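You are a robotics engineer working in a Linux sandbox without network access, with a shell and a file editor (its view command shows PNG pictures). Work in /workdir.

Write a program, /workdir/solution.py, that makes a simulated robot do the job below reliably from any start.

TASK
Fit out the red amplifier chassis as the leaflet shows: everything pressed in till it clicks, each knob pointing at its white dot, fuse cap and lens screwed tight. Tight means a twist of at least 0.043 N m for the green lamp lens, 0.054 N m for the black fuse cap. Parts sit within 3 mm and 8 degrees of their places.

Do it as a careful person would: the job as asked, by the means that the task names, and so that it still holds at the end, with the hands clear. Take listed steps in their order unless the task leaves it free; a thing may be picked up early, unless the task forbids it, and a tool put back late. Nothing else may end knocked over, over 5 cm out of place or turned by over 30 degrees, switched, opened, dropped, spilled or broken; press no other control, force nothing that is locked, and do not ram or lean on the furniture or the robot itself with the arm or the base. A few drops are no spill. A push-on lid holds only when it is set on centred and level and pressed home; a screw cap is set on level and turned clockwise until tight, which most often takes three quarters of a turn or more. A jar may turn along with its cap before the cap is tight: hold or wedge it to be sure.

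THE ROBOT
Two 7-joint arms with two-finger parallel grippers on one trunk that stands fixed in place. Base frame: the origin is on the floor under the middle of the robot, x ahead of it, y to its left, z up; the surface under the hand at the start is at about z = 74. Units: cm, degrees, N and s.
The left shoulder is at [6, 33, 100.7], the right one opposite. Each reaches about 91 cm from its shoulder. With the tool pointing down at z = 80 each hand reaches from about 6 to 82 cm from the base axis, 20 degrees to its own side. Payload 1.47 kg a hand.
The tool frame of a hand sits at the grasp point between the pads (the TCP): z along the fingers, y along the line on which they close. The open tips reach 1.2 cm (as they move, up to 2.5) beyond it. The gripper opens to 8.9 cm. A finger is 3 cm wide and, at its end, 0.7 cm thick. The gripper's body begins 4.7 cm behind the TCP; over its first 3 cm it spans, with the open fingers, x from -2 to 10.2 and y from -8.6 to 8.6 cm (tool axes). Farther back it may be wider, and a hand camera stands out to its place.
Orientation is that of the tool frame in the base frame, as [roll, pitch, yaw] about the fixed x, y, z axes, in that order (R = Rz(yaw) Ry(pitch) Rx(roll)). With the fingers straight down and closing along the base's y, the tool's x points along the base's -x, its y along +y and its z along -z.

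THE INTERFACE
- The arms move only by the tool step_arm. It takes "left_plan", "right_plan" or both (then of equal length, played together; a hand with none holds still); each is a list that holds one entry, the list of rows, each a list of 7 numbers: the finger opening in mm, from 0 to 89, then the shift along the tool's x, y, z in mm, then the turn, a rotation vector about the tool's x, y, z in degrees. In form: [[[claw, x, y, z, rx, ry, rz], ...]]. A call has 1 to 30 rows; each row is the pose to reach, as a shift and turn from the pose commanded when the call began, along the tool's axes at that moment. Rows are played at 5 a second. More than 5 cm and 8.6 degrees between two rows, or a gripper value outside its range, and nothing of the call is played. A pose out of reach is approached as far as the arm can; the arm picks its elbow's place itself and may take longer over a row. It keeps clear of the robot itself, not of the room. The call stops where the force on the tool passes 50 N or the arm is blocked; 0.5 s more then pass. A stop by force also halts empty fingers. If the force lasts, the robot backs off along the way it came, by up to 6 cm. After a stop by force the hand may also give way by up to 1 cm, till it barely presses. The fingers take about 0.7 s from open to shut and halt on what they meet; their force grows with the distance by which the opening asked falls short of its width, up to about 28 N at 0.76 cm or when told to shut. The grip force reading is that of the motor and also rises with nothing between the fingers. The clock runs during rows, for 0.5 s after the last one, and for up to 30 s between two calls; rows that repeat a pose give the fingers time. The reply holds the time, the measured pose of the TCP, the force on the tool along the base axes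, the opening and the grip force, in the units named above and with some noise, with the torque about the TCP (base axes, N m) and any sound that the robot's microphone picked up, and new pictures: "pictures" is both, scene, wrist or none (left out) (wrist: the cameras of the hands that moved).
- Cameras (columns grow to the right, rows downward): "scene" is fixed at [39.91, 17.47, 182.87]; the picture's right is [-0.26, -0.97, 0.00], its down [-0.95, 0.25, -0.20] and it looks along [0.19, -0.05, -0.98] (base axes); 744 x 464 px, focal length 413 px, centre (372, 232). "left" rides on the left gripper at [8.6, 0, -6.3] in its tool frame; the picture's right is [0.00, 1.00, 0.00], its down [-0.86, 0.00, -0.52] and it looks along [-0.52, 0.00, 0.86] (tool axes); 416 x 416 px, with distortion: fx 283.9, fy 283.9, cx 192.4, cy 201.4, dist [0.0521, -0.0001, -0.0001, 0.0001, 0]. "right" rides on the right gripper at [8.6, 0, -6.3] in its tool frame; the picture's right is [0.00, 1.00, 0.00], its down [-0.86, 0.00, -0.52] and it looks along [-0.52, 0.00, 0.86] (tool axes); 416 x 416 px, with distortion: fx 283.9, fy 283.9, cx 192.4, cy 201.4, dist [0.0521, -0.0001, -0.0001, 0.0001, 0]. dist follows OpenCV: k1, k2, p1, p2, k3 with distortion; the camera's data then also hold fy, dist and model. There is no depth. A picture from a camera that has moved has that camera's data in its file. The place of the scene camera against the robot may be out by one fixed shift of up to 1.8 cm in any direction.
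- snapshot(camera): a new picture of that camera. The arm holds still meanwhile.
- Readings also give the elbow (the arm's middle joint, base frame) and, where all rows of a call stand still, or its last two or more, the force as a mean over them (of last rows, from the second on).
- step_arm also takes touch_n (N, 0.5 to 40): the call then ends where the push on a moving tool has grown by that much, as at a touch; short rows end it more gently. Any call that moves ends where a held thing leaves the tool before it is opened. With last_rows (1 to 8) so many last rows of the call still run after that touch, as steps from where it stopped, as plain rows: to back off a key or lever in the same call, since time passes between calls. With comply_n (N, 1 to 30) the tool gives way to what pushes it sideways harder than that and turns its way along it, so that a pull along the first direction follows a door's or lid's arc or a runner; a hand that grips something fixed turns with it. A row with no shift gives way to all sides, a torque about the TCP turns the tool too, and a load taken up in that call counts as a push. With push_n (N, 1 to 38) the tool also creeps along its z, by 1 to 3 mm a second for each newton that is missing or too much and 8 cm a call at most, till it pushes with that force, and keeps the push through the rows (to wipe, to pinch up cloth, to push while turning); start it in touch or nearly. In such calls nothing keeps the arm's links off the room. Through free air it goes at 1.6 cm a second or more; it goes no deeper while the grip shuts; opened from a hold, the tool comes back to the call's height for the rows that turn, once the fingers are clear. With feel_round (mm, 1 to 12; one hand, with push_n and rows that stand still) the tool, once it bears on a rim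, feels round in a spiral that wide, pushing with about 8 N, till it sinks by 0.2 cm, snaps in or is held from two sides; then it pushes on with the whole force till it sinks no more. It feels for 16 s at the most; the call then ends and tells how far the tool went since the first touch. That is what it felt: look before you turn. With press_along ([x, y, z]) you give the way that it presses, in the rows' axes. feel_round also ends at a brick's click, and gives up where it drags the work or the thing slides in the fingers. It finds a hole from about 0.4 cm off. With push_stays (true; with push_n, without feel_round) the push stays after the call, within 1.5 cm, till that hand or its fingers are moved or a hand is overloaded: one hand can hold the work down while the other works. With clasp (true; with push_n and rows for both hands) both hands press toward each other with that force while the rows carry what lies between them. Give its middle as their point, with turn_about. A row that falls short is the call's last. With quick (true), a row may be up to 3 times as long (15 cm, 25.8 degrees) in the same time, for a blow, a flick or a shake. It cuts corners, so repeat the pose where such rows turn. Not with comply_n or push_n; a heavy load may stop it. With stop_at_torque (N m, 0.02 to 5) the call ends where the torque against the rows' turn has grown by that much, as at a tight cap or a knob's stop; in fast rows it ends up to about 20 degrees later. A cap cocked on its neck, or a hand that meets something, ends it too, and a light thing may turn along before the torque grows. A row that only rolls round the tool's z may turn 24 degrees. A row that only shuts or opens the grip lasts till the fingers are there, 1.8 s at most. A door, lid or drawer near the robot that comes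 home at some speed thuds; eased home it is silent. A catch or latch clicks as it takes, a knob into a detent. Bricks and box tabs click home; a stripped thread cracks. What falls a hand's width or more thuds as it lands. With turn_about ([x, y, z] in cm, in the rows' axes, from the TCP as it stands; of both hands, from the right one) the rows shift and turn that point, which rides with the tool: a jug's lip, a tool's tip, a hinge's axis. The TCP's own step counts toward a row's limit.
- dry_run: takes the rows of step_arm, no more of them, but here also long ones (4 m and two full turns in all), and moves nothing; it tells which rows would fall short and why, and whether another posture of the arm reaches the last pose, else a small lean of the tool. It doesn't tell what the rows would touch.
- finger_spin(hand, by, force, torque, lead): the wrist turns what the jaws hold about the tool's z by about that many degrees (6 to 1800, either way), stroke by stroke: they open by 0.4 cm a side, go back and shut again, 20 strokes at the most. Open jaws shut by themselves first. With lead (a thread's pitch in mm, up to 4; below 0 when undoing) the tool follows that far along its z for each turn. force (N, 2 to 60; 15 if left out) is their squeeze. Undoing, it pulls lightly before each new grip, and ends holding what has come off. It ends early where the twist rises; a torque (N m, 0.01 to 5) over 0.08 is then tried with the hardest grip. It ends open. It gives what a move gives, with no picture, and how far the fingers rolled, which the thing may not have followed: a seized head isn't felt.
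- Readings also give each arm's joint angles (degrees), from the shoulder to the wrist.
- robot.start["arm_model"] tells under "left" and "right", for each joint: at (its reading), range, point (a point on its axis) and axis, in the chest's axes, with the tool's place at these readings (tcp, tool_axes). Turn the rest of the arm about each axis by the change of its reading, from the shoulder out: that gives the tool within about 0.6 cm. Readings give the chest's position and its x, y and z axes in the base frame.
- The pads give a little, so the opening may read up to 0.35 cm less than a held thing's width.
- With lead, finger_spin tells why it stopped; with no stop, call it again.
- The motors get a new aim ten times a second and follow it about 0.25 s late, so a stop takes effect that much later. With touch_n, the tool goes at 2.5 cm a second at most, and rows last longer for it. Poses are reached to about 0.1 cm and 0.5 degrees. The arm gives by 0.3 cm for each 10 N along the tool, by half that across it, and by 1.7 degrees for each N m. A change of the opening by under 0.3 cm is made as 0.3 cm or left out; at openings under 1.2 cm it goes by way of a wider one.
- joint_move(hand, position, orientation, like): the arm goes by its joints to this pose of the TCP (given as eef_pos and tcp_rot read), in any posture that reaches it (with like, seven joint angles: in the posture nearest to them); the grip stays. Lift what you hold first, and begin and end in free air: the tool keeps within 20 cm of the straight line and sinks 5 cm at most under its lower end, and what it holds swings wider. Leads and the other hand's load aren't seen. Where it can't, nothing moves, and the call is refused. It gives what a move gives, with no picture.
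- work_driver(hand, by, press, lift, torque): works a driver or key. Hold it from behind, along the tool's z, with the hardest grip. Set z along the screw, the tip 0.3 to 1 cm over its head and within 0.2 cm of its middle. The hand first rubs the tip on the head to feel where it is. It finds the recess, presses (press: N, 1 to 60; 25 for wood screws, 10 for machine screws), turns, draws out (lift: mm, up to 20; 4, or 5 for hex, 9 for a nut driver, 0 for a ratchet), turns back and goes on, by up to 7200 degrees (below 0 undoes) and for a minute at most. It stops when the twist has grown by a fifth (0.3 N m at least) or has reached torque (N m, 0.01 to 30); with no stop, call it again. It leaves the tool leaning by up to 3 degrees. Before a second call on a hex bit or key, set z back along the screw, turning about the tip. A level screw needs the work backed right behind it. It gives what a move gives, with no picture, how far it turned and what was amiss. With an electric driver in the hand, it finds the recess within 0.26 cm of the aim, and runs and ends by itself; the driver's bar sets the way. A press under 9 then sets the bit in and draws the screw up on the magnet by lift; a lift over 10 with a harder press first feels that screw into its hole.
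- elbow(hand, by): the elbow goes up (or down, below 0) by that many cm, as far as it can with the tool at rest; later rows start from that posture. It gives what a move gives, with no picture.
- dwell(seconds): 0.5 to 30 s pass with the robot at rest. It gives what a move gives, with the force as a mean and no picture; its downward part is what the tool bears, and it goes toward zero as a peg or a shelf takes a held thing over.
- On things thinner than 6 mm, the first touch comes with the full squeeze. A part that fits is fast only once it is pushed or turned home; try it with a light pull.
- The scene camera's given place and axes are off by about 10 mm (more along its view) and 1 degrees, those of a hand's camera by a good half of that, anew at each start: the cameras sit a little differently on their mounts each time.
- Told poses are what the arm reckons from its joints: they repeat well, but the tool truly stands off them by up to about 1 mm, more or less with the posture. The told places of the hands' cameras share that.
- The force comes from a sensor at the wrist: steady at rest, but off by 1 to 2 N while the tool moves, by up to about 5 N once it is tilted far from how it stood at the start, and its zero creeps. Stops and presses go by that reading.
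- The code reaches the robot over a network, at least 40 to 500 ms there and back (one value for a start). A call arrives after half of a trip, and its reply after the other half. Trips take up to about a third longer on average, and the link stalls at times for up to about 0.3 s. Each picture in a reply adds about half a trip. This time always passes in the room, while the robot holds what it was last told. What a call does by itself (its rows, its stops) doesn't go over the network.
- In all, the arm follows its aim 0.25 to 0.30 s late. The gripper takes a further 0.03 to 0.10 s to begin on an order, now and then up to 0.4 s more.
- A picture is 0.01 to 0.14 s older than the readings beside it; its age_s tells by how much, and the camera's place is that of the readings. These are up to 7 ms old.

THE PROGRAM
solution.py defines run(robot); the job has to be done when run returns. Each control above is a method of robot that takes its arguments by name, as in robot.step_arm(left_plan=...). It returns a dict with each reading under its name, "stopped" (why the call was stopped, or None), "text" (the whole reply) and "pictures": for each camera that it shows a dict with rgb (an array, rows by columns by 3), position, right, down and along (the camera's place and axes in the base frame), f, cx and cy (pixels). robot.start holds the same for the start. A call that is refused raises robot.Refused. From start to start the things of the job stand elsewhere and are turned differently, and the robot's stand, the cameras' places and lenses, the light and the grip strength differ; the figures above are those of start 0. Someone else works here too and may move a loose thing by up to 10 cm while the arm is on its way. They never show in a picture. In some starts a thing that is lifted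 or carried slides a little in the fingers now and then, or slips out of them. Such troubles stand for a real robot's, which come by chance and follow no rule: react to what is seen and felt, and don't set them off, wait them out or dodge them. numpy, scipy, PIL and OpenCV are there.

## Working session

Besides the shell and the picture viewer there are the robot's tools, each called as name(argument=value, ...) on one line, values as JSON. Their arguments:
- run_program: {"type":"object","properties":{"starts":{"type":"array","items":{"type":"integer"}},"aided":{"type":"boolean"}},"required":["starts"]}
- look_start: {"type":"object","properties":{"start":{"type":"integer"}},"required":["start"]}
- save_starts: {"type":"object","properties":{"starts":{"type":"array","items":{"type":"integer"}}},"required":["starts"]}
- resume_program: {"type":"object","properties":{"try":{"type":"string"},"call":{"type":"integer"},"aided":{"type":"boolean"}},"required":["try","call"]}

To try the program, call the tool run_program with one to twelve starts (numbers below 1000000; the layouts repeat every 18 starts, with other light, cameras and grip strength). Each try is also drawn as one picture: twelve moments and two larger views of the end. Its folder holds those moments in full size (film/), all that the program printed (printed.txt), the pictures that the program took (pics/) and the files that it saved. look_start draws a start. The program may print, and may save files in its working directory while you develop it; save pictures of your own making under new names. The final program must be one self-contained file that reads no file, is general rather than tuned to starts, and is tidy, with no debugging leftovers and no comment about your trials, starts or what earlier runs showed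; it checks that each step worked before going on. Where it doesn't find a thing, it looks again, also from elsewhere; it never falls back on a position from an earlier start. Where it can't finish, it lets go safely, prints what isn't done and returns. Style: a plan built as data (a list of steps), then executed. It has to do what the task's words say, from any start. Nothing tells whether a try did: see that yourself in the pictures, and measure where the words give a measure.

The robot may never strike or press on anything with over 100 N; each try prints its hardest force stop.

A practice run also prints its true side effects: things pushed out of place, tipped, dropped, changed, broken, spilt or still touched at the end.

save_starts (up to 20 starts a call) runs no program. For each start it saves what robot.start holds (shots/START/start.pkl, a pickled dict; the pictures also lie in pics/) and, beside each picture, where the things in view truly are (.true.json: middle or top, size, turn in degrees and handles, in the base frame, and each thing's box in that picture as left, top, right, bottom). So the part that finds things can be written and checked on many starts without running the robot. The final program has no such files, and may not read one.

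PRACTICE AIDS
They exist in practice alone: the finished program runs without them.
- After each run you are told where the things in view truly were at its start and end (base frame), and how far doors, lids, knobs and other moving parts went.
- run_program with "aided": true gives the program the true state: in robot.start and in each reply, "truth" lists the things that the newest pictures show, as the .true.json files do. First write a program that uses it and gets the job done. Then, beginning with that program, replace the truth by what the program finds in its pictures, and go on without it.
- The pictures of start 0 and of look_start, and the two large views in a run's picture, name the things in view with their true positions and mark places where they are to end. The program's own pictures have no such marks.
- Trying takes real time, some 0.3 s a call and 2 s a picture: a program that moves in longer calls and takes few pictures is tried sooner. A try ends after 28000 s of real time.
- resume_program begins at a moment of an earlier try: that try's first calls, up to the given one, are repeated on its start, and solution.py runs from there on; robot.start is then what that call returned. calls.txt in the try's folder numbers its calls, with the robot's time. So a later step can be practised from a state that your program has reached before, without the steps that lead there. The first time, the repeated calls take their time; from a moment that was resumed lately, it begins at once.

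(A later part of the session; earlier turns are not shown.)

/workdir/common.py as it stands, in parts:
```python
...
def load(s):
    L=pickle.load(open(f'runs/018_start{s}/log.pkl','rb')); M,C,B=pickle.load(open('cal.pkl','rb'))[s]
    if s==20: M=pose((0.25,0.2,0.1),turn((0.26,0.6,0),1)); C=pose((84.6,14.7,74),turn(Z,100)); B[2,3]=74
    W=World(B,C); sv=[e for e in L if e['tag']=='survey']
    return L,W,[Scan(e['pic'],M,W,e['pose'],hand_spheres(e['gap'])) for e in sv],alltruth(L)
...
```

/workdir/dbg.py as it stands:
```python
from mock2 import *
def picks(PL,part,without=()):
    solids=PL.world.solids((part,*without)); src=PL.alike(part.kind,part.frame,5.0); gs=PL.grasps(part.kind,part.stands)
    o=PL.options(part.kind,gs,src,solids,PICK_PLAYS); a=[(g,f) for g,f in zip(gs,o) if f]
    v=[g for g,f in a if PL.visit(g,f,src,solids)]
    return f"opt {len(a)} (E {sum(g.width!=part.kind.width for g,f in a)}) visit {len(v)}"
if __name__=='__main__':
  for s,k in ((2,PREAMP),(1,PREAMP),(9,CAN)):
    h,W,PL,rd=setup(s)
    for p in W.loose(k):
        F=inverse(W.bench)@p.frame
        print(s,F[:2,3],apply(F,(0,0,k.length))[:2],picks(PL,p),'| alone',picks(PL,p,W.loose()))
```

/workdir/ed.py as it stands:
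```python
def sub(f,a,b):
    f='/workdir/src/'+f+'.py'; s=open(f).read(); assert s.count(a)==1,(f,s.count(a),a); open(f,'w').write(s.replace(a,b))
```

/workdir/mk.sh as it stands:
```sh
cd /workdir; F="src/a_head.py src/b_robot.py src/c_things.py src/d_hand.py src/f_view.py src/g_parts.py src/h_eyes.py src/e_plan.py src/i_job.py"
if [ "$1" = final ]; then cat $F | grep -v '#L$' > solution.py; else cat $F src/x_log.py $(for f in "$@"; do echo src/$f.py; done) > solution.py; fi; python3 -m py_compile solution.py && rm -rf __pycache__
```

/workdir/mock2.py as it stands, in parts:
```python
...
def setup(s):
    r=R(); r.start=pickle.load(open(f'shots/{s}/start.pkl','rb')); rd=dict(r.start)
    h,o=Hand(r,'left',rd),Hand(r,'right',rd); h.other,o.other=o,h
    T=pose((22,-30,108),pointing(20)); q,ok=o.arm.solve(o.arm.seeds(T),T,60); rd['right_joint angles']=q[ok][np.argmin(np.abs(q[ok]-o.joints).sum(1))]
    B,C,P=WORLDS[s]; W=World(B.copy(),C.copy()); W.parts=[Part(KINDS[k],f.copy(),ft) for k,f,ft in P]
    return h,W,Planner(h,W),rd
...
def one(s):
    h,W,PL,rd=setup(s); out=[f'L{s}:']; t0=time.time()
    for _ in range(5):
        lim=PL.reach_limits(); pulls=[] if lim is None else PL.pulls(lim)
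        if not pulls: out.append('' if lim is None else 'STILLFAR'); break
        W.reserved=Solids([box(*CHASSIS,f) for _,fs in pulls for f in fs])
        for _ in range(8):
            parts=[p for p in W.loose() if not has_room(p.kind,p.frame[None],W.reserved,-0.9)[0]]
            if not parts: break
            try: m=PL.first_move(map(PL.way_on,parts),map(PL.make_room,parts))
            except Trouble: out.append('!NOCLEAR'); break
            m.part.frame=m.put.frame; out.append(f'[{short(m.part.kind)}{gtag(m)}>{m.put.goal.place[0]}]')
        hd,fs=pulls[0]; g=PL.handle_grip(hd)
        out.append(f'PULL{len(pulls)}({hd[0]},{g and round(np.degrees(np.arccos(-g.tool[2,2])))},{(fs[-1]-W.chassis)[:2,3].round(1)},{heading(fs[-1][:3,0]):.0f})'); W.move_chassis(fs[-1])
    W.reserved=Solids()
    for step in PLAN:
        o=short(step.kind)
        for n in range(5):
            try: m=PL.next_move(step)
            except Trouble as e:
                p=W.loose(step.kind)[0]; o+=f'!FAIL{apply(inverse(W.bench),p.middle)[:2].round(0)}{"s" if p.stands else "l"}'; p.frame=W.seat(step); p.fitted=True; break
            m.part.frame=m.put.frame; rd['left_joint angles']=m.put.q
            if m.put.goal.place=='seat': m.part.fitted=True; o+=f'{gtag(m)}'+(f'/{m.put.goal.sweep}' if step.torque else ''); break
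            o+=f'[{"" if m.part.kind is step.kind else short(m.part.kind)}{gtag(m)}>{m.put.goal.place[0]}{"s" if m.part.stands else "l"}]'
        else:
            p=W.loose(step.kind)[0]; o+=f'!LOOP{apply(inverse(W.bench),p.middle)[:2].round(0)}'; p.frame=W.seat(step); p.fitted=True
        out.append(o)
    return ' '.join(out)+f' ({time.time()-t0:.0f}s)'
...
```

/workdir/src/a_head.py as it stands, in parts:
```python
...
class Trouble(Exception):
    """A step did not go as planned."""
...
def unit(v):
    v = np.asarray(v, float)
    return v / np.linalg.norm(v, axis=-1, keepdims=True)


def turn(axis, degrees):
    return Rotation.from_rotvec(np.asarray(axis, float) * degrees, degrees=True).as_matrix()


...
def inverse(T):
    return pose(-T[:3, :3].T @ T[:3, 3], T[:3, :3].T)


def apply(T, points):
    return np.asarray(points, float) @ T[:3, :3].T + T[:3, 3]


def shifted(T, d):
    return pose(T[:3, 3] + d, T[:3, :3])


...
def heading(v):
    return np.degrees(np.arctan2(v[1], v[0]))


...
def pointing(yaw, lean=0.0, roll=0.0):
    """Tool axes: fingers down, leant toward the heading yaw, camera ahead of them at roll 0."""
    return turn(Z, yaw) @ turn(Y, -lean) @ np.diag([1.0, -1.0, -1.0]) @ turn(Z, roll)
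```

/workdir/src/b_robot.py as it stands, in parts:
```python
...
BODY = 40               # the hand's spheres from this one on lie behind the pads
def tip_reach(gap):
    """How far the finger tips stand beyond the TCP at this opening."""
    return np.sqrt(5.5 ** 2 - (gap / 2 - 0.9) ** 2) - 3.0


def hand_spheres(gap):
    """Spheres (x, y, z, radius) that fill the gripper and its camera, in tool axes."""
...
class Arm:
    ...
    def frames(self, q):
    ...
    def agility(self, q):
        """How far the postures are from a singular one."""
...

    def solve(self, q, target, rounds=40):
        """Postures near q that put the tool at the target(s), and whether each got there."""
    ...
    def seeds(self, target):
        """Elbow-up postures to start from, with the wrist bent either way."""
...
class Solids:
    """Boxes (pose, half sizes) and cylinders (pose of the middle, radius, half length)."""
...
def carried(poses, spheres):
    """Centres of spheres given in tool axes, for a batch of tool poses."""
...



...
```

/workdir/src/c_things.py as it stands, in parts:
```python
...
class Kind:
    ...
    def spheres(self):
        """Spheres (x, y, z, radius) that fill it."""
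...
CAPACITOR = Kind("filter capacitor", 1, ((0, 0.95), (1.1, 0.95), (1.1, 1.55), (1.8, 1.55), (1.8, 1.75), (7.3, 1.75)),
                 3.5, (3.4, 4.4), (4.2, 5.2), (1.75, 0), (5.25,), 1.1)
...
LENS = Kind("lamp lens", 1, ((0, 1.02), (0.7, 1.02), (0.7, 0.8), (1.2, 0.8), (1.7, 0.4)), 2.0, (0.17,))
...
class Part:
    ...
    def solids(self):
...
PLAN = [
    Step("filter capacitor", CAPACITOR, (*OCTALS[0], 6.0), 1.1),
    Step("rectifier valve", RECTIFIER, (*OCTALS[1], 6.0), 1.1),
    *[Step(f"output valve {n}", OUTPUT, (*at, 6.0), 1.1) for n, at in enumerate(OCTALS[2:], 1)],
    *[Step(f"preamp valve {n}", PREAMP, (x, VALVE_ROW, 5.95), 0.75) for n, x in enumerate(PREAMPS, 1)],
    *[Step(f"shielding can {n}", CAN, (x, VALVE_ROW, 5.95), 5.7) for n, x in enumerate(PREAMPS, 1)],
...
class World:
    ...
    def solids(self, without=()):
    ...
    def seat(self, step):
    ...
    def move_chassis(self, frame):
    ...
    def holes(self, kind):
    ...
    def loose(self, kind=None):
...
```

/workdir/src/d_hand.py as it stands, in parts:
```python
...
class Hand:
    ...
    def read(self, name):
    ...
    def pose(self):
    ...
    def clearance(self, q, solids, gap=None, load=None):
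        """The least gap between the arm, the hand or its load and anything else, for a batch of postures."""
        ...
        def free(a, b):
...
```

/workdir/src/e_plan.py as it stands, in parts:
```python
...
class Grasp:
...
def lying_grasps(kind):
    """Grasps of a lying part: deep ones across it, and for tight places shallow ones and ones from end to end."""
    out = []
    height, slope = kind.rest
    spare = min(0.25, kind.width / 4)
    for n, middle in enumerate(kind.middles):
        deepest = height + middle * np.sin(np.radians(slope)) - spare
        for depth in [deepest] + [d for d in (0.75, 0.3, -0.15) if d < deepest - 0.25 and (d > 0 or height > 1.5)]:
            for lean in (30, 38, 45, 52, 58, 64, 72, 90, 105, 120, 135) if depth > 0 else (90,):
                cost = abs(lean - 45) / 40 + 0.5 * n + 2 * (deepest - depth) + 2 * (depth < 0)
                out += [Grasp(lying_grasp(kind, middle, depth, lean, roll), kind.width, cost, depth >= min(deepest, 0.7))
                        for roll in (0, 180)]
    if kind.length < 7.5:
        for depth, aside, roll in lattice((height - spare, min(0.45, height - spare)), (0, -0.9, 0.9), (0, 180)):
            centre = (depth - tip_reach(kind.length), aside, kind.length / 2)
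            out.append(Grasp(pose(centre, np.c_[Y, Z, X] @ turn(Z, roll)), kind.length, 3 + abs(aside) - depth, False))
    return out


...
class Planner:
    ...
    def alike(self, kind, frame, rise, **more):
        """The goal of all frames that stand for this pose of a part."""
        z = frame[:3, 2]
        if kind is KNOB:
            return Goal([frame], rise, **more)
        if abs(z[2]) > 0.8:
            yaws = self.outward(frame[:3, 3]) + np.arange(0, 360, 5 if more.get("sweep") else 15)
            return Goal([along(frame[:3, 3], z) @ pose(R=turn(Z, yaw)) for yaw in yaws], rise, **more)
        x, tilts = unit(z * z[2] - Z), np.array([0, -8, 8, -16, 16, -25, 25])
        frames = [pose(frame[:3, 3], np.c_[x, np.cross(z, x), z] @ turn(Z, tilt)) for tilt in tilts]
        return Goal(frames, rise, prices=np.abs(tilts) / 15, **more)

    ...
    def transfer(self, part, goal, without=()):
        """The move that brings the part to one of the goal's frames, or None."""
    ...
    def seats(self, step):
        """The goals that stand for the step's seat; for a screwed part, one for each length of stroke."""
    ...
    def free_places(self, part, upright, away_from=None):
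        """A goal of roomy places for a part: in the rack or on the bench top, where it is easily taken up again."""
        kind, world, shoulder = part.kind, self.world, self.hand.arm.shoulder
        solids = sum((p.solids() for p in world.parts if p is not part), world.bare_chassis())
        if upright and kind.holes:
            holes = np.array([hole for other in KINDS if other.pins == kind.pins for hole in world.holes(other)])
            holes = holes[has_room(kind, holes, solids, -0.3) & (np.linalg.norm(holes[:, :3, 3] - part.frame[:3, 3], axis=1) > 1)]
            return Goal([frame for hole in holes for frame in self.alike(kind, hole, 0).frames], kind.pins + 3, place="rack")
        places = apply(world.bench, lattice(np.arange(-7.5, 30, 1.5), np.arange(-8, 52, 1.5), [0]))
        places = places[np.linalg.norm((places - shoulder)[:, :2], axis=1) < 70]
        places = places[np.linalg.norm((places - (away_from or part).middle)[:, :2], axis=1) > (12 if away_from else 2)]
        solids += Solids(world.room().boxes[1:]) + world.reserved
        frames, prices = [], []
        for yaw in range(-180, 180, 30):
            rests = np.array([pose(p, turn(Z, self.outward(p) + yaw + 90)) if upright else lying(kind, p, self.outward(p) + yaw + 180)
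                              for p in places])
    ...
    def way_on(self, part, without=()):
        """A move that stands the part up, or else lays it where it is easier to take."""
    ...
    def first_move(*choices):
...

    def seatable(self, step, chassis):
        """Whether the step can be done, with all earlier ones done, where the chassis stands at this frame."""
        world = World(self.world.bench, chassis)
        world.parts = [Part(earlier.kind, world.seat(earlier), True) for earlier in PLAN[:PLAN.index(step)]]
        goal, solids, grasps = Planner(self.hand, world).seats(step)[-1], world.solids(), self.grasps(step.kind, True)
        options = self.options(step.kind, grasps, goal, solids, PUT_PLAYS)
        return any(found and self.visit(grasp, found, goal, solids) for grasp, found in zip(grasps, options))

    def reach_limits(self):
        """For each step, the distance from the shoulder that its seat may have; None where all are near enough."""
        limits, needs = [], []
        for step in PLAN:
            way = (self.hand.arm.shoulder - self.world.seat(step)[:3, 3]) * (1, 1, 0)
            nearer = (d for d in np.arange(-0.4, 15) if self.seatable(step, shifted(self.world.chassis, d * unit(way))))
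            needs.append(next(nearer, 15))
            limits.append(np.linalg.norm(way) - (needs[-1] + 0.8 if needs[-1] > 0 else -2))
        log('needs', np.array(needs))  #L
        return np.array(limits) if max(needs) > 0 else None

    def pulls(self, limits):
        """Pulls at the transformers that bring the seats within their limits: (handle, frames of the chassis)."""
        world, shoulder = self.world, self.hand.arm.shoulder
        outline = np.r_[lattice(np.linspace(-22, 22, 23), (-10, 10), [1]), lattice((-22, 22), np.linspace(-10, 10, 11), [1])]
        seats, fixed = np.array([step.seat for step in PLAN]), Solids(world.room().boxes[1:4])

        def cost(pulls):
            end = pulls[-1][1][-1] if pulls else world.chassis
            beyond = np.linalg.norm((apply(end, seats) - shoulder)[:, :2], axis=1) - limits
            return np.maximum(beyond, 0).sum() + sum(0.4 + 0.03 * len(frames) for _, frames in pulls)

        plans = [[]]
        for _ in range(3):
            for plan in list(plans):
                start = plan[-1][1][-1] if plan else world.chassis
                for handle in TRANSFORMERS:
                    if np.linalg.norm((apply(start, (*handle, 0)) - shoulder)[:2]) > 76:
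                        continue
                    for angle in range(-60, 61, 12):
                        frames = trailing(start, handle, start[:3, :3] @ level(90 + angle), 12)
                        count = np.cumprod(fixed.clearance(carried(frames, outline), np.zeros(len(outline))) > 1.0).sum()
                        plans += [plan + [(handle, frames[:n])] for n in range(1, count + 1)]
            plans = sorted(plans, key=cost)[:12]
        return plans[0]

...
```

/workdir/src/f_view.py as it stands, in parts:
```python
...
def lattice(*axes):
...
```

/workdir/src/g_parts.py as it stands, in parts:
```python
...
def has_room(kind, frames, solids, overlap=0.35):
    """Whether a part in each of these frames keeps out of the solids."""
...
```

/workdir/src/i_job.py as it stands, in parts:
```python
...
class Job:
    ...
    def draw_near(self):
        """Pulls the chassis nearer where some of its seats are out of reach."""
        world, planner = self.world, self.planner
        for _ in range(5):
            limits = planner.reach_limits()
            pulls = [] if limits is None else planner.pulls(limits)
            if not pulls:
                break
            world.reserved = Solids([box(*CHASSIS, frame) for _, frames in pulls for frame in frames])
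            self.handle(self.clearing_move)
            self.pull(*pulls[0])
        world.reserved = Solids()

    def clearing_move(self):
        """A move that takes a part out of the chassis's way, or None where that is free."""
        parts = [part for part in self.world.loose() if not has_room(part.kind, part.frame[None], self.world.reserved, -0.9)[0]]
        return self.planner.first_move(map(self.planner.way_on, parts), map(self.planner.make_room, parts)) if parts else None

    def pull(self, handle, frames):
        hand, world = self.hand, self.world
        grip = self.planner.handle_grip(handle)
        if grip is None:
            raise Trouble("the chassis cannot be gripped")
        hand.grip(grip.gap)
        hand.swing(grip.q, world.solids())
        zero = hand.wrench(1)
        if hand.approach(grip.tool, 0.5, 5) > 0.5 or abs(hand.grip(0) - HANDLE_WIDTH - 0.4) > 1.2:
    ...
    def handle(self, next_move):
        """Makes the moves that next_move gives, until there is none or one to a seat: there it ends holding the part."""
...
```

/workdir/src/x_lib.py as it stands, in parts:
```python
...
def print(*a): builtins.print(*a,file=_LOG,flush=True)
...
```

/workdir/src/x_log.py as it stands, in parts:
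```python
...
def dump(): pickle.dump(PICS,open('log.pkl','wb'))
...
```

```bash
cd /workdir && python3 - <<'E'
from ed import sub
sub('e_plan','''    if kind.length < 7.5:
        for depth, aside, roll in lattice((height - spare, min(0.45, height - spare)), (0, -0.9, 0.9), (0, 180)):
            centre = (depth - tip_reach(kind.length), aside, kind.length / 2)
            out.append(Grasp(pose(centre, np.c_[Y, Z, X] @ turn(Z, roll)), kind.length, 3 + abs(aside) - depth, False))
    return out
''','''    depths = height - spare, min(0.45, height - spare)
    barrel = [z for z, radius in kind.outline if abs(2 * radius - kind.width) < 0.1]
    for depth, middle, roll in lattice(depths, (barrel[0] - 0.3, barrel[-1] + 0.3) if len(barrel) > 1 else (), (0, 180)):
        if all(radius < kind.width / 2 + 0.05 for z, radius in kind.outline if abs(z - middle) < 1.8):
            centre = (depth - tip_reach(kind.width), 0, middle)
            out.append(Grasp(pose(centre, pointing(0, 90, roll)), kind.width, 3.5 - depth, False))
    for depth, aside, roll in lattice(depths, (0, -0.9, 0.9) if kind.length < 7.5 else (), (0, 180)):
        centre = (depth - tip_reach(kind.length), aside, kind.length / 2)
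        out.append(Grasp(pose(centre, np.c_[Y, Z, X] @ turn(Z, roll)), kind.length, 4 + abs(aside) - depth, False))
    return out
''')
sub('e_plan','deep ones across it, and for tight places shallow ones and ones from end to end.','deep ones across it; for tight places shallow ones, ones at an end and from end to end.')
sub('e_plan','np.array([0, -8, 8, -16, 16, -25, 25])','np.array([0, -8, 8, -16, 16, -25, 25, -33, 33, -42, 42])')
sub('e_plan','np.arange(-0.4, 15)','np.r_[-0.15, 0.6:15]')
sub('e_plan','''            holes = holes[has_room(kind, holes, solids, -0.3) & (np.linalg.norm(holes[:, :3, 3] - part.frame[:3, 3], axis=1) > 1)]
''','''            holes = holes[has_room(kind, holes, solids, -0.3) & (np.linalg.norm(holes[:, :3, 3] - part.frame[:3, 3], axis=1) > 1)]
''')
sub('e_plan','''for frame in frames''' if 0 else '''np.zeros(len(outline))) > 1.0).sum()''','''np.zeros(len(outline))) > 0.5).sum()''')
sub('i_job','''        parts = [part for part in self.world.loose() if not has_room(part.kind, part.frame[None], self.world.reserved, -0.9)[0]]
        return self.planner.first_move(map(self.planner.way_on, parts), map(self.planner.make_room, parts)) if parts else None
''','''        return self.planner.clearing_move()
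''')
sub('e_plan','''    def seatable(self''','''    def clearing_move(self):
        """A move that takes a part out of the chassis's way, or None where that is free."""
        world = self.world
        gaps = {part: world.reserved.clearance(carried(part.frame[None], part.kind.spheres), part.kind.spheres[:, 3])[0]
                for part in world.loose() if not (part.stands and part.kind.holes)}
        near = [part for part in sorted(gaps, key=gaps.get) if gaps[part] < (0.7 if part.stands else 3.5)]
        moves = (move for choice in (self.way_on, self.make_room) for move in map(choice, near) if move)
        move = next(moves, None)
        if move is None and any(gaps[part] < 0.5 for part in near):
            raise Trouble("a part lies in the chassis's way")
        return move

    def seatable(self''')
sub('i_job','''            self.handle(self.clearing_move)''','''            self.handle(planner.clearing_move)''')
sub('i_job','''    def clearing_move(self):
        """A move that takes a part out of the chassis's way, or None where that is free."""
        return self.planner.clearing_move()

''','')
s=open('mock2.py').read()
s=s.replace('''            parts=[p for p in W.loose() if not has_room(p.kind,p.frame[None],W.reserved,-0.9)[0]]
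            if not parts: break
            try: m=PL.first_move(map(PL.way_on,parts),map(PL.make_room,parts))
            except Trouble: out.append('!NOCLEAR'); break
''','''            try: m=PL.clearing_move()
            except Trouble: out.append('!NOCLEAR'); break
            if not m: break
''').replace("    W.reserved=Solids()\n","    W.reserved=Solids(); pickle.dump((W.bench,W.chassis),open(f'/tmp/ch{s}.pkl','wb'))\n")
open('mock2.py','w').write(s)
E
OMP_NUM_THREADS=1 timeout 570 python3 mock2.py 2 9 1 7
```

```text
/workdir/mock2.py:28: RuntimeWarning: invalid value encountered in arccos
  out.append(f'PULL{len(pulls)}({hd[0]},{g and round(np.degrees(np.arccos(-g.tool[2,2])))},{(fs[-1]-W.chassis)[:2,3].round(1)},{heading(fs[-1][:3,0]):.0f})'); W.move_chassis(fs[-1])
multiprocessing.pool.RemoteTraceback: 
"""
Traceback (most recent call last):
  File "/workdir/mock2.py", line 28, in one
    out.append(f'PULL{len(pulls)}({hd[0]},{g and round(np.degrees(np.arccos(-g.tool[2,2])))},{(fs[-1]-W.chassis)[:2,3].round(1)},{heading(fs[-1][:3,0]):.0f})'); W.move_chassis(fs[-1])
                                                 ~~~~~^^^^^^^^^^^^^^^^^^^^^^^^^^^^^^^^^^^^^
ValueError: cannot convert float NaN to integer
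"""

The above exception was the direct cause of the following exception:

Traceback (most recent call last):
  File "/workdir/mock2.py", line 44, in <module>
    for o in Pool(2).imap(one,[int(a) for a in sys.argv[1:]] or sorted(WORLDS)): print(o,flush=True)
             ~~~~~~~~~~~~^^^^^^^^^^^^^^^^^^^^^^^^^^^^^^^^^^^^^^^^^^^^^^^^^^^^^^
ValueError: cannot convert float NaN to integer
```

```bash
cd /workdir && sed -i 's/np.arccos(-g.tool\[2,2\])/np.arccos(min(1,-g.tool[2,2]))/g' mock2.py src/x_log.py && OMP_NUM_THREADS=1 timeout 570 python3 mock2.py 2 9 1 7 2>&1 | tail -8
```

```text
L2: [out72wt-8>b] [pre90wt-8>b] [pre45>r] PULL2(-2.3,14,[-6.4  6.4],84) PULL1(13.7,0,[-3.   3.1],90) STILLFAR capa!FAIL[10. -7.]l rec8 out0 out45 pre8 pre45 pre45 can15 can[105>bs]8 can64t8 fuse22 lens[15>bs][0>bs][0>bs][0>bs][0>bs]!LOOP[-6. 48.] cap[40>bs][8>bs][15>bs][0>bs][0>bs]!LOOP[-6. 48.] knob30 knob22 knob22 knob15 knob15 (30s)
L9:  capa30 rec[105>bl]52 out40 out30 pre64t8 pre[90wt16>bl]45 pre[90w>bl]45 can15 can45t-8 can[Et-33>bl]45 fuse30 lens30/60 cap40/60 knob0 knob0 knob0 knob8 knob15 (11s)
L1: [preEt-8>b] PULL1(-2.3,0,[-1.9  0.3],87)  capa[120>bl]64t8 rec45 out0 out0 pre38 pre45 pre[90w>bl]45t-8 can38 can30 can[90w>bl]45 fuse8 lens8/30 cap8/60 knob15 knob8 knob8 knob8 knob8 (17s)
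L7: [preE>b] [cap8>b] [preE>b] [pre45>r] [can90w>b] [can58t-16>b] PULL1(13.7,0,[-7.6  7.5],97)  capa45 rec0 out45 out72 pre8 pre45 pre45 can22 can38 can[105>bs]0 fuse8 lens8/30 cap8/60 knob30 knob22 knob15 knob8 knob8 (19s)
```

```bash
cd /workdir && cat > dbg4.py <<'E'
from dbg import *
import mock2
h,W,PL,rd=setup(2); print('bench',W.bench[:3,3],heading(W.bench[:3,0]),'chassis',W.chassis[:2,3],'shoulder',h.arm.shoulder)
p=W.loose(CAPACITOR)[0]; print('cap',p.middle,picks(PL,p))
W.move_chassis(pickle.load(open('/tmp/ch2.pkl','rb'))[1]); print('cap',picks(PL,p))
C=inverse(W.bench)@W.chassis; print('chassis in bench',C[:2,3],heading(C[:3,0]))
for st in PLAN[10:14]:
    s=W.seat(st)[:3,3]; way=(h.arm.shoulder-s)*(1,1,0)
    print(st.name,s,np.linalg.norm(way).round(1),next((d for d in np.arange(-3,15,0.5) if PL.seatable(st,shifted(W.chassis,d*unit(way)))),None))
print(h.arm.low,h.arm.high)
for s in (7,16,1):
    h,W,PL,rd=setup(s); print(s,W.bench[:2,3],W.chassis[:2,3])
E
OMP_NUM_THREADS=1 python3 dbg4.py
```

```text
bench [62.5 -8.  74. ] 0.0 chassis [84.6 14.7] shoulder [  6.01  33.01 100.7 ]
cap [ 72.16 -14.78  75.75] opt 17 (E 0) visit 17
cap opt 17 (E 0) visit 17
chassis in bench [12.77 32.26] 89.61832699960993
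fuse [81.69 41.71 79.85] 76.2 -3.0
lamp lens [81.65 35.21 80.05] 75.7 3.0
fuse cap [81.69 41.71 81.05] 76.2 3.0
knob 1 [81.45  5.71 80.1 ] 80.2 -2.0
[-169. -110. -169.   24. -169.  -89. -169.] [169. 112. 169. 175. 169. 172. 169.]
7 [57.5 -3. ] [80.09 15.84]
16 [57.5  2. ] [82.79 21.87]
1 [52.5 -3. ] [72.   21.94]
```

```bash
cd /workdir && cat > dbg4.py <<'E'
from dbg import *
import mock2
h,W,PL,rd=setup(2); W.move_chassis(pickle.load(open('/tmp/ch2.pkl','rb'))[1])
st=PLAN[11]; W.parts=[Part(e.kind,W.seat(e),True) for e in PLAN[:11]]; S=W.solids(); kind=LENS
for lean in (8,10,12,15,18):
  for roll in (0,180):
    axes=pointing(0,lean); corner=np.array([np.interp(lean,(0,15,45,90),(-1.5,-0.55,0,1.0)),0,0.17])
    g=pose(corner+1.5*axes[:,0]-tip_reach(2)*axes[:,2],pointing(0,lean,roll)); o=[]
    for az in range(-50,51,10):
        T=W.seat(st)@pose(R=turn(Z,-90+az))@g; sp=hand_spheres(3.04); c=carried(T[None],sp)[0]
        cl=S.clearance(c[BODY:,None],np.zeros(1))-sp[BODY:,3]; k=np.argmin(cl)
        q,ok=h.arm.solve(h.arm.seeds(T),T,60); ag=h.arm.agility(q[ok]).max() if ok.any() else 0
        o.append(f'{cl[k]:.1f}#{k}'+(f'a{ag:.0f}' if ag else ''))
    print(lean,roll,*o)
print(hand_spheres(3.04)[[BODY+k for k in (5,11,34,35,36,39,40)]])
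E
OMP_NUM_THREADS=1 python3 dbg4.py; ls pics | head -30
```

```text
8 0 -0.2#33 -0.2#33 -0.2#33 -0.2#33 -0.2#33 -0.2#33 -0.2#33 -0.2#33 -0.2#33 -0.2#33 -0.2#33
8 180 -2.5#36 -2.5#36 -1.8#36 -0.2#33 -0.2#33 -0.2#33 -0.5#36 -0.3#36 -0.2#33 -0.9#36 -1.7#36
10 0 -0.2#33 -0.2#33 -0.2#33 -0.2#33a2 -0.2#33a2 -0.2#33a2 -0.2#33a2 -0.2#33a2 -0.2#33a1 -0.2#33 -0.2#33
10 180 -2.8#36 -2.8#36 -1.7#36 -0.2#33a2 -0.2#33a2 -0.2#33a2 -0.4#36a2 -0.2#36a2 -0.2#33a1 -1.0#36 -2.0#36
12 0 -0.3#41 -0.3#39a1 -0.3#39a2 -0.2#33a3 -0.2#33a3 -0.2#33a3 -0.2#33a3 -0.2#33a3 -0.2#33a3 -0.2#33a2 -0.2#33
12 180 -2.6#36 -3.0#36a1 -1.7#36a2 -0.2#33a3 -0.2#33a3 -0.2#33a3 -0.3#36a3 -0.2#33a3 -0.2#33a3 -1.1#36a2 -2.2#36
15 0 -0.8#41a1 -0.7#39a3 -0.7#39a4 -0.2#33a4 -0.2#41a5 -0.5#41a5 -0.5#41a5 -0.5#39a4 -0.5#39a4 -0.2#33a3 -0.2#33a2
15 180 -2.5#36a1 -2.8#36a3 -1.5#36a4 -0.2#33a4 -0.2#33a4 -0.2#33a5 -0.2#33a4 -0.2#33a4 -0.2#33a4 -1.2#36a3 -2.4#36a2
18 0 -1.3#41a3 -1.3#39a4 -1.2#39a5 -0.3#39a5 -0.4#41a6 -0.8#41a6 -0.8#41a6 -0.8#39a5 -0.7#39a5 -0.2#33a4 -0.2#33a3
18 180 -2.2#36a3 -2.5#36a4 -1.4#36a5 -0.2#33a5 -0.2#33a5 -0.2#33a5 -0.2#33a5 -0.2#33a5 -0.2#33a5 -1.2#36a4 -2.6#36a3
[[  0.    -5.63  -4.21   0.9 ]
 [  0.     5.63  -4.21   0.9 ]
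 [  0.     4.6  -16.3    1.5 ]
 [  0.    -4.6  -16.3    1.5 ]
 [  9.3    0.    -7.4    2.2 ]
 [ -5.1   -0.9   -8.3    1.6 ]
 [ -5.1   -0.9  -10.3    1.6 ]]
m.png
m0.png
m1.png
m2.png
z0.png
```

```bash
cd /workdir && sed -i 's/cl=S.clearance(c\[BODY:,None\],np.zeros(1))-sp\[BODY:,3\]/cl=np.array([S.clearance(c[None,k:k+1],sp[k:k+1,3])[0] for k in range(BODY,len(sp))])/; s/for lean in (8,10,12,15,18)/for lean in (12,15,18,22)/; s/range(-50,51,10)/range(-30,41,10)/; s/^print(hand_sp.*//' dbg4.py && sed -i "s/f'a{ag:.0f}' if ag/f'a{ag:.1f}j{q[ok][np.argmax(h.arm.agility(q[ok]))][6]:.0f}' if ag/" dbg4.py && OMP_NUM_THREADS=1 python3 dbg4.py; grep -n -i "5\.1\|block\|-6\.7" src/x_hand.py | head
```

```text
12 0 -0.3#39a2.3j-35 0.2#39a2.9j-23 0.0#41a3.3j-32 -0.2#41a3.3j-21 -0.2#41a3.5j22 -0.2#39a3.0j18 -0.1#39a2.6j29 0.4#39a1.7j39
12 180 -1.7#36a2.3j146 -0.0#36a2.9j157 1.1#36a3.3j148 0.2#36a3.3j-164 -0.3#36a3.5j-158 -0.1#36a3.0j-162 0.6#36a2.6j-151 -1.1#36a1.7j-141
15 0 -0.7#39a3.7j-55 -0.0#39a4.2j-46 -0.2#41a4.5j-36 -0.5#41a4.9j-22 -0.5#41a4.6j32 -0.5#39a4.3j42 -0.5#39a3.9j51 0.1#39a3.2j60
15 180 -1.5#36a3.6j165 0.1#36a4.1j135 1.1#36a4.4j145 0.4#36a4.9j163 -0.1#36a4.5j-149 0.1#36a4.3j-138 0.7#36a3.8j-129 -1.2#36a3.2j-120
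18 0 -1.2#39a4.8j-59 -0.3#39a5.3j-50 -0.4#41a5.5j-40 -0.8#41a5.6j-29 -0.8#41a5.6j35 -0.8#39a5.4j46 -0.7#39a5.0j56 -0.0#39a4.4j20
18 180 -1.4#36a4.7j121 0.2#36a5.1j131 0.5#36a5.4j141 0.4#36a5.5j153 0.3#36a5.5j-146 0.4#36a5.3j-135 0.7#36a4.9j-125 -1.2#36a4.3j-116
22 0 -1.6#39a5.9j-64 -0.6#39a6.3j-55 -0.7#41a6.6j-44 -1.3#41a6.6j-33 -1.3#41a6.6j40 -1.3#39a6.4j50 -1.0#39a6.1j60 -0.1#39a5.5j69
22 180 -1.1#36a5.7j116 -0.0#36a6.1j126 -0.4#36a6.4j137 -0.5#36a6.4j148 -0.4#36a6.4j-141 0.7#36a6.3j-130 0.5#26a6.4j-124 -1.2#36a5.3j-111
```

```bash
cd /workdir && python3 - <<'E'
from ed import sub
sub('e_plan','for lean in (0, 8, 15, 22, 30, 40, 50, 60):','for lean in (0, 8, 12, 15, 18, 22, 26, 30, 40, 50, 60):')
sub('e_plan','spheres[:BODY, 3] -= 0.3\n','spheres[:BODY, 3] -= 0.2\n')
sub('e_plan','spheres[:, 3]) > 0.35]','spheres[:, 3]) > 0.25]')
E
cat > dbg4.py <<'E'
from dbg import *
h,W,PL,rd=setup(2); W.move_chassis(pickle.load(open('/tmp/ch2.pkl','rb'))[1]); C0=W.chassis
for dy in (0,-4,-8,3):
  C=shifted(C0,dy*Y); o=[]
  for st in PLAN[10:15]:
    s=apply(C,st.seat); way=(h.arm.shoulder-s)*(1,1,0)
    o.append(next((d for d in np.arange(-2,15,0.5) if PL.seatable(st,shifted(C,d*unit(way)))),None))
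  print(dy,np.array(o))
p=W.loose(CAPACITOR)[0]
print(PL.free_places(p,True).frames.__len__(), PL.transfer(p,PL.seats(PLAN[0])[0]), PL.way_on(p))
E
OMP_NUM_THREADS=1 python3 dbg4.py
```

```text
0 [-2. -2. -1. -2. -2.]
-4 [-2. -2. -2.  0. -2.]
-8 [-2.  -2.  -2.   1.5 -1. ]
3 [ 5.5 -2.   9.5 -2.  -2. ]
48 None Move(part=Part(kind=Kind(name='filter capacitor', count=1, outline=((0, 0.95), (1.1, 0.95), (1.1, 1.55), (1.8, 1.55), (1.8, 1.75), (7.3, 1.75)), width=3.5, lows=(3.4, 4.4), middles=(4.2, 5.2), rest=(1.75, 0), holes=(5.25,), pins=1.1), frame=array([[  0.  ,   0.41,   0.91,  68.83],
       [ -0.  ,   0.91,  -0.41, -13.29],
       [ -1.  ,   0.  ,   0.  ,  75.75],
       [  0.  ,   0.  ,   0.  ,   1.  ]]), fitted=False), grasp=Grasp(tool=array([[-0.5 ,  0.  ,  0.87, -1.36],
       [ 0.  , -1.  ,  0.  ,  0.  ],
       [ 0.87,  0.  ,  0.5 ,  3.43],
       [ 0.  ,  0.  ,  0.  ,  1.  ]]), width=3.5, cost=np.float64(1.875), firm=np.True_), pick=Visit(frame=array([[  0.  ,   0.41,   0.91,  68.83],
       [ -0.  ,   0.91,  -0.41, -13.29],
       [ -1.  ,   0.  ,   0.  ,  75.75],
       [  0.  ,   0.  ,   0.  ,   1.  ]]), tool=array([[  0.79,  -0.41,   0.46,  71.96],
       [ -0.35,  -0.91,  -0.2 , -14.69],
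       [  0.5 ,   0.  ,  -0.87,  77.11],
       [  0.  ,   0.  ,   0.  ,   1.  ]]), goal=Goal(frames=[array([[  0.  ,   0.41,   0.91,  68.83],
       [ -0.  ,   0.91,  -0.41, -13.29],
       [ -1.  ,   0.  ,   0.  ,  75.75],
       [  0.  ,   0.  ,   0.  ,   1.  ]]), array([[ -0.06,   0.41,   0.91,  68.83],
       [ -0.13,   0.9 ,  -0.41, -13.29],
       [ -0.99,  -0.14,   0.  ,  75.75],
       [  0.  ,   0.  ,   0.  ,   1.  ]]), array([[  0.06,   0.41,   0.91,  68.83],
       [  0.13,   0.9 ,  -0.41, -13.29],
       [ -0.99,   0.14,   0.  ,  75.75],
       [  0.  ,   0.  ,   0.  ,   1.  ]]), array([[ -0.11,   0.39,   0.91,  68.83],
       [ -0.25,   0.88,  -0.41, -13.29],
       [ -0.96,  -0.28,   0.  ,  75.75],
       [  0.  ,   0.  ,   0.  ,   1.  ]]), array([[  0.11,   0.39,   0.91,  68.83],
       [  0.25,   0.88,  -0.41, -13.29],
       [ -0.96,   0.28,   0.  ,  75.75],
       [  0.  ,   0.  ,   0.  ,   1.  ]]), array([[ -0.17,   0.37,   0.91,  68.83],
       [ -0.39,   0.83,  -0.41, -13.29],
       [ -0.91,  -0.42,   0.  ,  75.75],
       [  0.  ,   0.  ,   0.  ,   1.  ]]), array([[  0.17,   0.37,   0.91,  68.83],
       [  0.39,   0.83,  -0.41, -13.29],
       [ -0.91,   0.42,   0.  ,  75.75],
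       [  0.  ,   0.  ,   0.  ,   1.  ]]), array([[ -0.22,   0.34,   0.91,  68.83],
       [ -0.5 ,   0.77,  -0.41, -13.29],
       [ -0.84,  -0.54,   0.  ,  75.75],
       [  0.  ,   0.  ,   0.  ,   1.  ]]), array([[  0.22,   0.34,   0.91,  68.83],
       [  0.5 ,   0.77,  -0.41, -13.29],
       [ -0.84,   0.54,   0.  ,  75.75],
       [  0.  ,   0.  ,   0.  ,   1.  ]]), array([[ -0.27,   0.3 ,   0.91,  68.83],
       [ -0.61,   0.68,  -0.41, -13.29],
       [ -0.74,  -0.67,   0.  ,  75.75],
       [  0.  ,   0.  ,   0.  ,   1.  ]]), array([[  0.27,   0.3 ,   0.91,  68.83],
       [  0.61,   0.68,  -0.41, -13.29],
       [ -0.74,   0.67,   0.  ,  75.75],
       [  0.  ,   0.  ,   0.  ,   1.  ]])], rise=5.0, sweep=0, prices=array([0.  , 0.53, 0.53, 1.07, 1.07, 1.67, 1.67, 2.2 , 2.2 , 2.8 , 2.8 ]), place='bench'), gap=np.float64(5.0), q=array([39.61, 64.62, -5.23, 52.61, -4.37, 33.78, 17.42])), put=Visit(frame=array([[  0.  ,  -0.3 ,   0.95,  51.52],
       [  0.  ,   0.95,   0.3 , -12.61],
       [ -1.  ,   0.  ,   0.  ,  75.75],
       [  0.  ,   0.  ,   0.  ,   1.  ]]), tool=array([[  0.82,   0.3 ,   0.48,  54.79],
       [  0.26,  -0.95,   0.15, -11.57],
       [  0.5 ,   0.  ,  -0.87,  77.11],
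       [  0.  ,   0.  ,   0.  ,   1.  ]]), goal=Goal(frames=[array([[ 0.  ,  0.66,  0.75, 52.26],
       [-0.  ,  0.75, -0.66, -7.59],
       [-1.  ,  0.  ,  0.  , 75.75],
       [ 0.  ,  0.  ,  0.  ,  1.  ]]), array([[ 0.  ,  0.55,  0.83, 51.96],
       [-0.  ,  0.83, -0.55,  2.52],
       [-1.  ,  0.  ,  0.  , 75.75],
       [ 0.  ,  0.  ,  0.  ,  1.  ]]), array([[ 0.  ,  0.65,  0.76, 55.23],
       [-0.  ,  0.76, -0.65, -9.13],
       [-1.  ,  0.  ,  0.  , 75.75],
       [ 0.  ,  0.  ,  0.  ,  1.  ]]), array([[  0.  ,   0.21,   0.98,  51.43],
       [ -0.  ,   0.98,  -0.21, -10.73],
       [ -1.  ,   0.  ,   0.  ,  75.75],
       [  0.  ,   0.  ,   0.  ,   1.  ]]), array([[ 0.  ,  0.06,  1.  , 51.36],
       [-0.  ,  1.  , -0.06,  0.73],
       [-1.  ,  0.  ,  0.  , 75.75],
       [ 0.  ,  0.  ,  0.  ,  1.  ]]), array([[  0.  ,   0.2 ,   0.98,  54.42],
       [ -0.  ,   0.98,  -0.2 , -12.27],
       [ -1.  ,   0.  ,   0.  ,  75.75],
       [  0.  ,   0.  ,   0.  ,   1.  ]]), array([[  0.  ,  -0.3 ,   0.95,  51.52],
       [  0.  ,   0.95,   0.3 , -12.61],
       [ -1.  ,   0.  ,   0.  ,  75.75],
       [  0.  ,   0.  ,   0.  ,   1.  ]]), array([[  0.  ,  -0.32,   0.95,  54.54],
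       [  0.  ,   0.95,   0.32, -14.16],
       [ -1.  ,   0.  ,   0.  ,  75.75],
       [  0.  ,   0.  ,   0.  ,   1.  ]]), array([[ 0.  , -0.45,  0.9 , 51.73],
       [ 0.  ,  0.9 ,  0.45, -1.12],
       [-1.  ,  0.  ,  0.  , 75.75],
       [ 0.  ,  0.  ,  0.  ,  1.  ]]), array([[  0.  ,  -0.74,   0.67,  52.55],
       [  0.  ,   0.67,   0.74, -14.2 ],
       [ -1.  ,   0.  ,   0.  ,  75.75],
       [  0.  ,   0.  ,   0.  ,   1.  ]]), array([[  0.  ,  -0.77,   0.64,  54.18],
       [  0.  ,   0.64,   0.77, -11.32],
       [ -1.  ,   0.  ,   0.  ,  75.75],
       [  0.  ,   0.  ,   0.  ,   1.  ]]), array([[  0.  ,  -0.98,   0.21,  54.23],
       [  0.  ,   0.21,   0.98, -15.07],
       [ -1.  ,   0.  ,   0.  ,  75.75],
       [  0.  ,   0.  ,   0.  ,   1.  ]]), array([[ -0.  ,  -0.95,  -0.3 ,  56.11],
       [  0.  ,  -0.3 ,   0.95, -14.98],
       [ -1.  ,   0.  ,   0.  ,  75.75],
       [  0.  ,   0.  ,   0.  ,   1.  ]]), array([[ -0.  ,  -0.94,  -0.33,  59.21],
       [  0.  ,  -0.33,   0.94, -14.94],
       [ -1.  ,   0.  ,   0.  ,  75.75],
       [  0.  ,   0.  ,   0.  ,   1.  ]]), array([[ -0.  ,  -0.66,  -0.75,  59.24],
       [  0.  ,  -0.75,   0.66, -13.91],
       [ -1.  ,   0.  ,   0.  ,  75.75],
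       [  0.  ,   0.  ,   0.  ,   1.  ]]), array([[-0.  , -0.55, -0.83, 58.04],
       [ 0.  , -0.83,  0.55, -1.52],
       [-1.  ,  0.  ,  0.  , 75.75],
       [ 0.  ,  0.  ,  0.  ,  1.  ]]), array([[ -0.  ,  -0.21,  -0.98,  58.57],
       [  0.  ,  -0.98,   0.21, -12.27],
       [ -1.  ,   0.  ,   0.  ,  75.75],
       [  0.  ,   0.  ,   0.  ,   1.  ]]), array([[-0.  , -0.06, -1.  , 58.64],
       [ 0.  , -1.  ,  0.06,  0.27],
       [-1.  ,  0.  ,  0.  , 75.75],
       [ 0.  ,  0.  ,  0.  ,  1.  ]]), array([[ -0.  ,  -0.2 ,  -0.98,  61.58],
       [  0.  ,  -0.98,   0.2 , -13.73],
       [ -1.  ,   0.  ,   0.  ,  75.75],
       [  0.  ,   0.  ,   0.  ,   1.  ]]), array([[ -0.  ,   0.3 ,  -0.95,  58.48],
       [ -0.  ,  -0.95,  -0.3 , -10.39],
       [ -1.  ,   0.  ,   0.  ,  75.75],
       [  0.  ,   0.  ,   0.  ,   1.  ]]), array([[-0.  ,  0.45, -0.9 , 58.27],
       [-0.  , -0.9 , -0.45,  2.12],
       [-1.  ,  0.  ,  0.  , 75.75],
       [ 0.  ,  0.  ,  0.  ,  1.  ]]), array([[ -0.  ,   0.32,  -0.95,  61.46],
       [ -0.  ,  -0.95,  -0.32, -11.84],
       [ -1.  ,   0.  ,   0.  ,  75.75],
       [  0.  ,   0.  ,   0.  ,   1.  ]]), array([[-0.  ,  0.75, -0.66, 57.41],
       [-0.  , -0.66, -0.75, -7.26],
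       [-1.  ,  0.  ,  0.  , 75.75],
       [ 0.  ,  0.  ,  0.  ,  1.  ]]), array([[ -0.  ,   0.73,  -0.68,  57.5 ],
       [ -0.  ,  -0.68,  -0.73, -10.34],
       [ -1.  ,   0.  ,   0.  ,  75.75],
       [  0.  ,   0.  ,   0.  ,   1.  ]]), array([[-0.  ,  0.98, -0.21, 55.77],
       [-0.  , -0.21, -0.98, -7.93],
       [-1.  ,  0.  ,  0.  , 75.75],
       [ 0.  ,  0.  ,  0.  ,  1.  ]]), array([[ 0.  ,  0.95,  0.3 , 53.89],
       [-0.  ,  0.3 , -0.95, -8.02],
       [-1.  ,  0.  ,  0.  , 75.75],
       [ 0.  ,  0.  ,  0.  ,  1.  ]]), array([[ 0.  ,  0.94,  0.33, 56.79],
       [-0.  ,  0.33, -0.94, -8.06],
       [-1.  ,  0.  ,  0.  , 75.75],
       [ 0.  ,  0.  ,  0.  ,  1.  ]])], rise=3.5, sweep=0, prices=array([12.08, 13.34, 13.6 ,  7.92, 11.61, 12.6 ,  7.23,  8.2 , 10.8 ,  7.06,  9.94,  6.5 ,  4.09,  7.64,  2.33,  6.14,  3.12,  6.81,  7.8 ,  4.83,  8.4 ,  8.8 ,  8.21,
        9.45, 10.4 , 11.89, 12.44]), place='bench'), gap=np.float64(4.5), q=array([ 45.47,  41.56,   4.78,  89.65, -45.22,  45.55,  98.05])))
```

```bash
cd /workdir && python3 - <<'E'
from ed import sub
sub('e_plan','axis=1) < 70]','axis=1) < (70 if upright else 77)]')
sub('e_plan','''map(self.way_on, parts), map(self.make_room, parts))

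    @staticmethod
    def first_move(*choices):
        move = next((move for moves in choices for move in moves if move), None)
        if move is None:
            raise Trouble("the hand has no way to the part")
        return move
''','''map(self.way_on, parts), map(self.make_room, parts), self.tidying())

    @staticmethod
    def first_move(*choices):
        return next((move for moves in choices for move in moves if move), None)

    def tidying(self):
        """Moves that stand lying parts up, which makes room on the bench."""
        return (self.transfer(part, self.free_places(part, True)) for part in self.world.loose() if not part.stands)
''')
sub('e_plan','''        if not parts:
            raise Trouble(f"no {step.kind.name} is to be found")
        return self.first_move((self.transfer(part, goal) for goal in self.seats(step) for part in parts),
                               map(self.way_on, parts), map(self.make_room, parts), self.tidying())
''','''        if not parts:
            raise Trouble(f"no {step.kind.name} is to be found")
        move = self.first_move((self.transfer(part, goal) for goal in self.seats(step) for part in parts),
                               map(self.way_on, parts), map(self.make_room, parts), self.tidying())
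        if move is None:
            raise Trouble(f"the hand has no way to the {step.kind.name}")
        return move
''')
sub('e_plan','''        moves = (move for choice in (self.way_on, self.make_room) for move in map(choice, near) if move)
        move = next(moves, None)
''','''        move = self.first_move(map(self.way_on, near), map(self.make_room, near))
''')
E
OMP_NUM_THREADS=1 timeout 570 python3 mock2.py 2>&1 | tail -12 | cut -c1-330
```

```text
L0:  capa40 rec45 out12 out58 pre45t8 pre[45wt-16>bl]45 pre[Et8>bl]45 can52 can[90t-8>bs]8 can[90>bs]8 fuse0 lens18/60 cap40/60 knob0 knob0 knob0 knob0 knob0 (15s)
L1:  capa[120>bl]45 rec45 out0 out0 pre38 pre[90w>bl]52 pre[Et-8>bl]45 can38 can30 can[90w>bl]45 fuse8 lens18/30 cap22/40 knob18 knob15 knob12 knob12 knob15 (15s)
L2: [out72wt-8>b] [pre90w>b] [pre45>r] PULL2(-2.3,14,[-6.4  6.4],84) PULL1(13.7,0,[-2.4  2.5],89)  capa[120>bl][120>bl]72t25 rec8 out0 out45 pre8 pre45 pre45 can12 can[105>bs]8 can72t-8 fuse18 lens18/20 cap22/20 knob26 knob22 knob18 knob15 knob15 (22s)
L3:  capa50 rec8 out8 out[90>bl]45 pre64 pre45 pre[90w>bl]45 can45 can45 can[72wt-16>bl]45 fuse0 lens15/60 cap8/60 knob8 knob8 knob0 knob0 knob0 (12s)
L5:  capa18 rec[90t8>bl]45 out8 out64 pre64 pre30 pre[105>bl]45 can0 can[120>bl]45 can[105>bl]45 fuse0 lens50/60 cap8/60 knob0 knob0 knob0 knob15 knob0 (14s)
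L6:  capa[90w>bl]45 rec30 out22 out15 pre8 pre64 pre[90>bl]45 can52 can45t8 can[90>bs]12 fuse15 lens15/60 cap18/60 knob0 knob0 knob0 knob0 knob0 (11s)
L7: [cap0>b] [capa45>r] PULL1(-2.3,0,[-5.6  1.2],80)  capa0 rec8 out45 out72 pre38 pre[E>bl]45 pre[E>bl]45 can38 can[90w>bl]30 can[105t-8>bs]8 fuse18 lens18/30 cap22/40 knob26 knob22 knob18 knob15 knob15 (18s)
L8:  capa45t-16 rec30 out18 out12 pre64 pre[90>bl]45 pre[90wt16>bl]45 can8 can72 can52 fuse12 lens15/60 cap15/60 knob0 knob0 knob0 knob0 knob0 (13s)
L9:  capa26 rec[105>bl]52 out40 out26 pre64t8 pre[90wt16>bl]45 pre[90>bl]45 can12 can45t-8 can[Et-25>bl]45 fuse30 lens26/60 cap40/60 knob0 knob0 knob0 knob8 knob15 (12s)
L16: [rec52>r] [can72>b] [out58t16>r] PULL1(-2.3,7,[-6.7  0.6],87)  capa64t-8 rec8 out0 out0 pre8 pre45 pre[E>bl]45 can12 can[72t16>bs]8 can72t8 fuse18 lens18/30 cap22/40 knob26 knob22 knob18 knob18 knob15 (16s)
```

```bash
cd /workdir && sh mk.sh && python3 -m pyflakes solution.py 2>/dev/null | head
```

```text
(no output)
```

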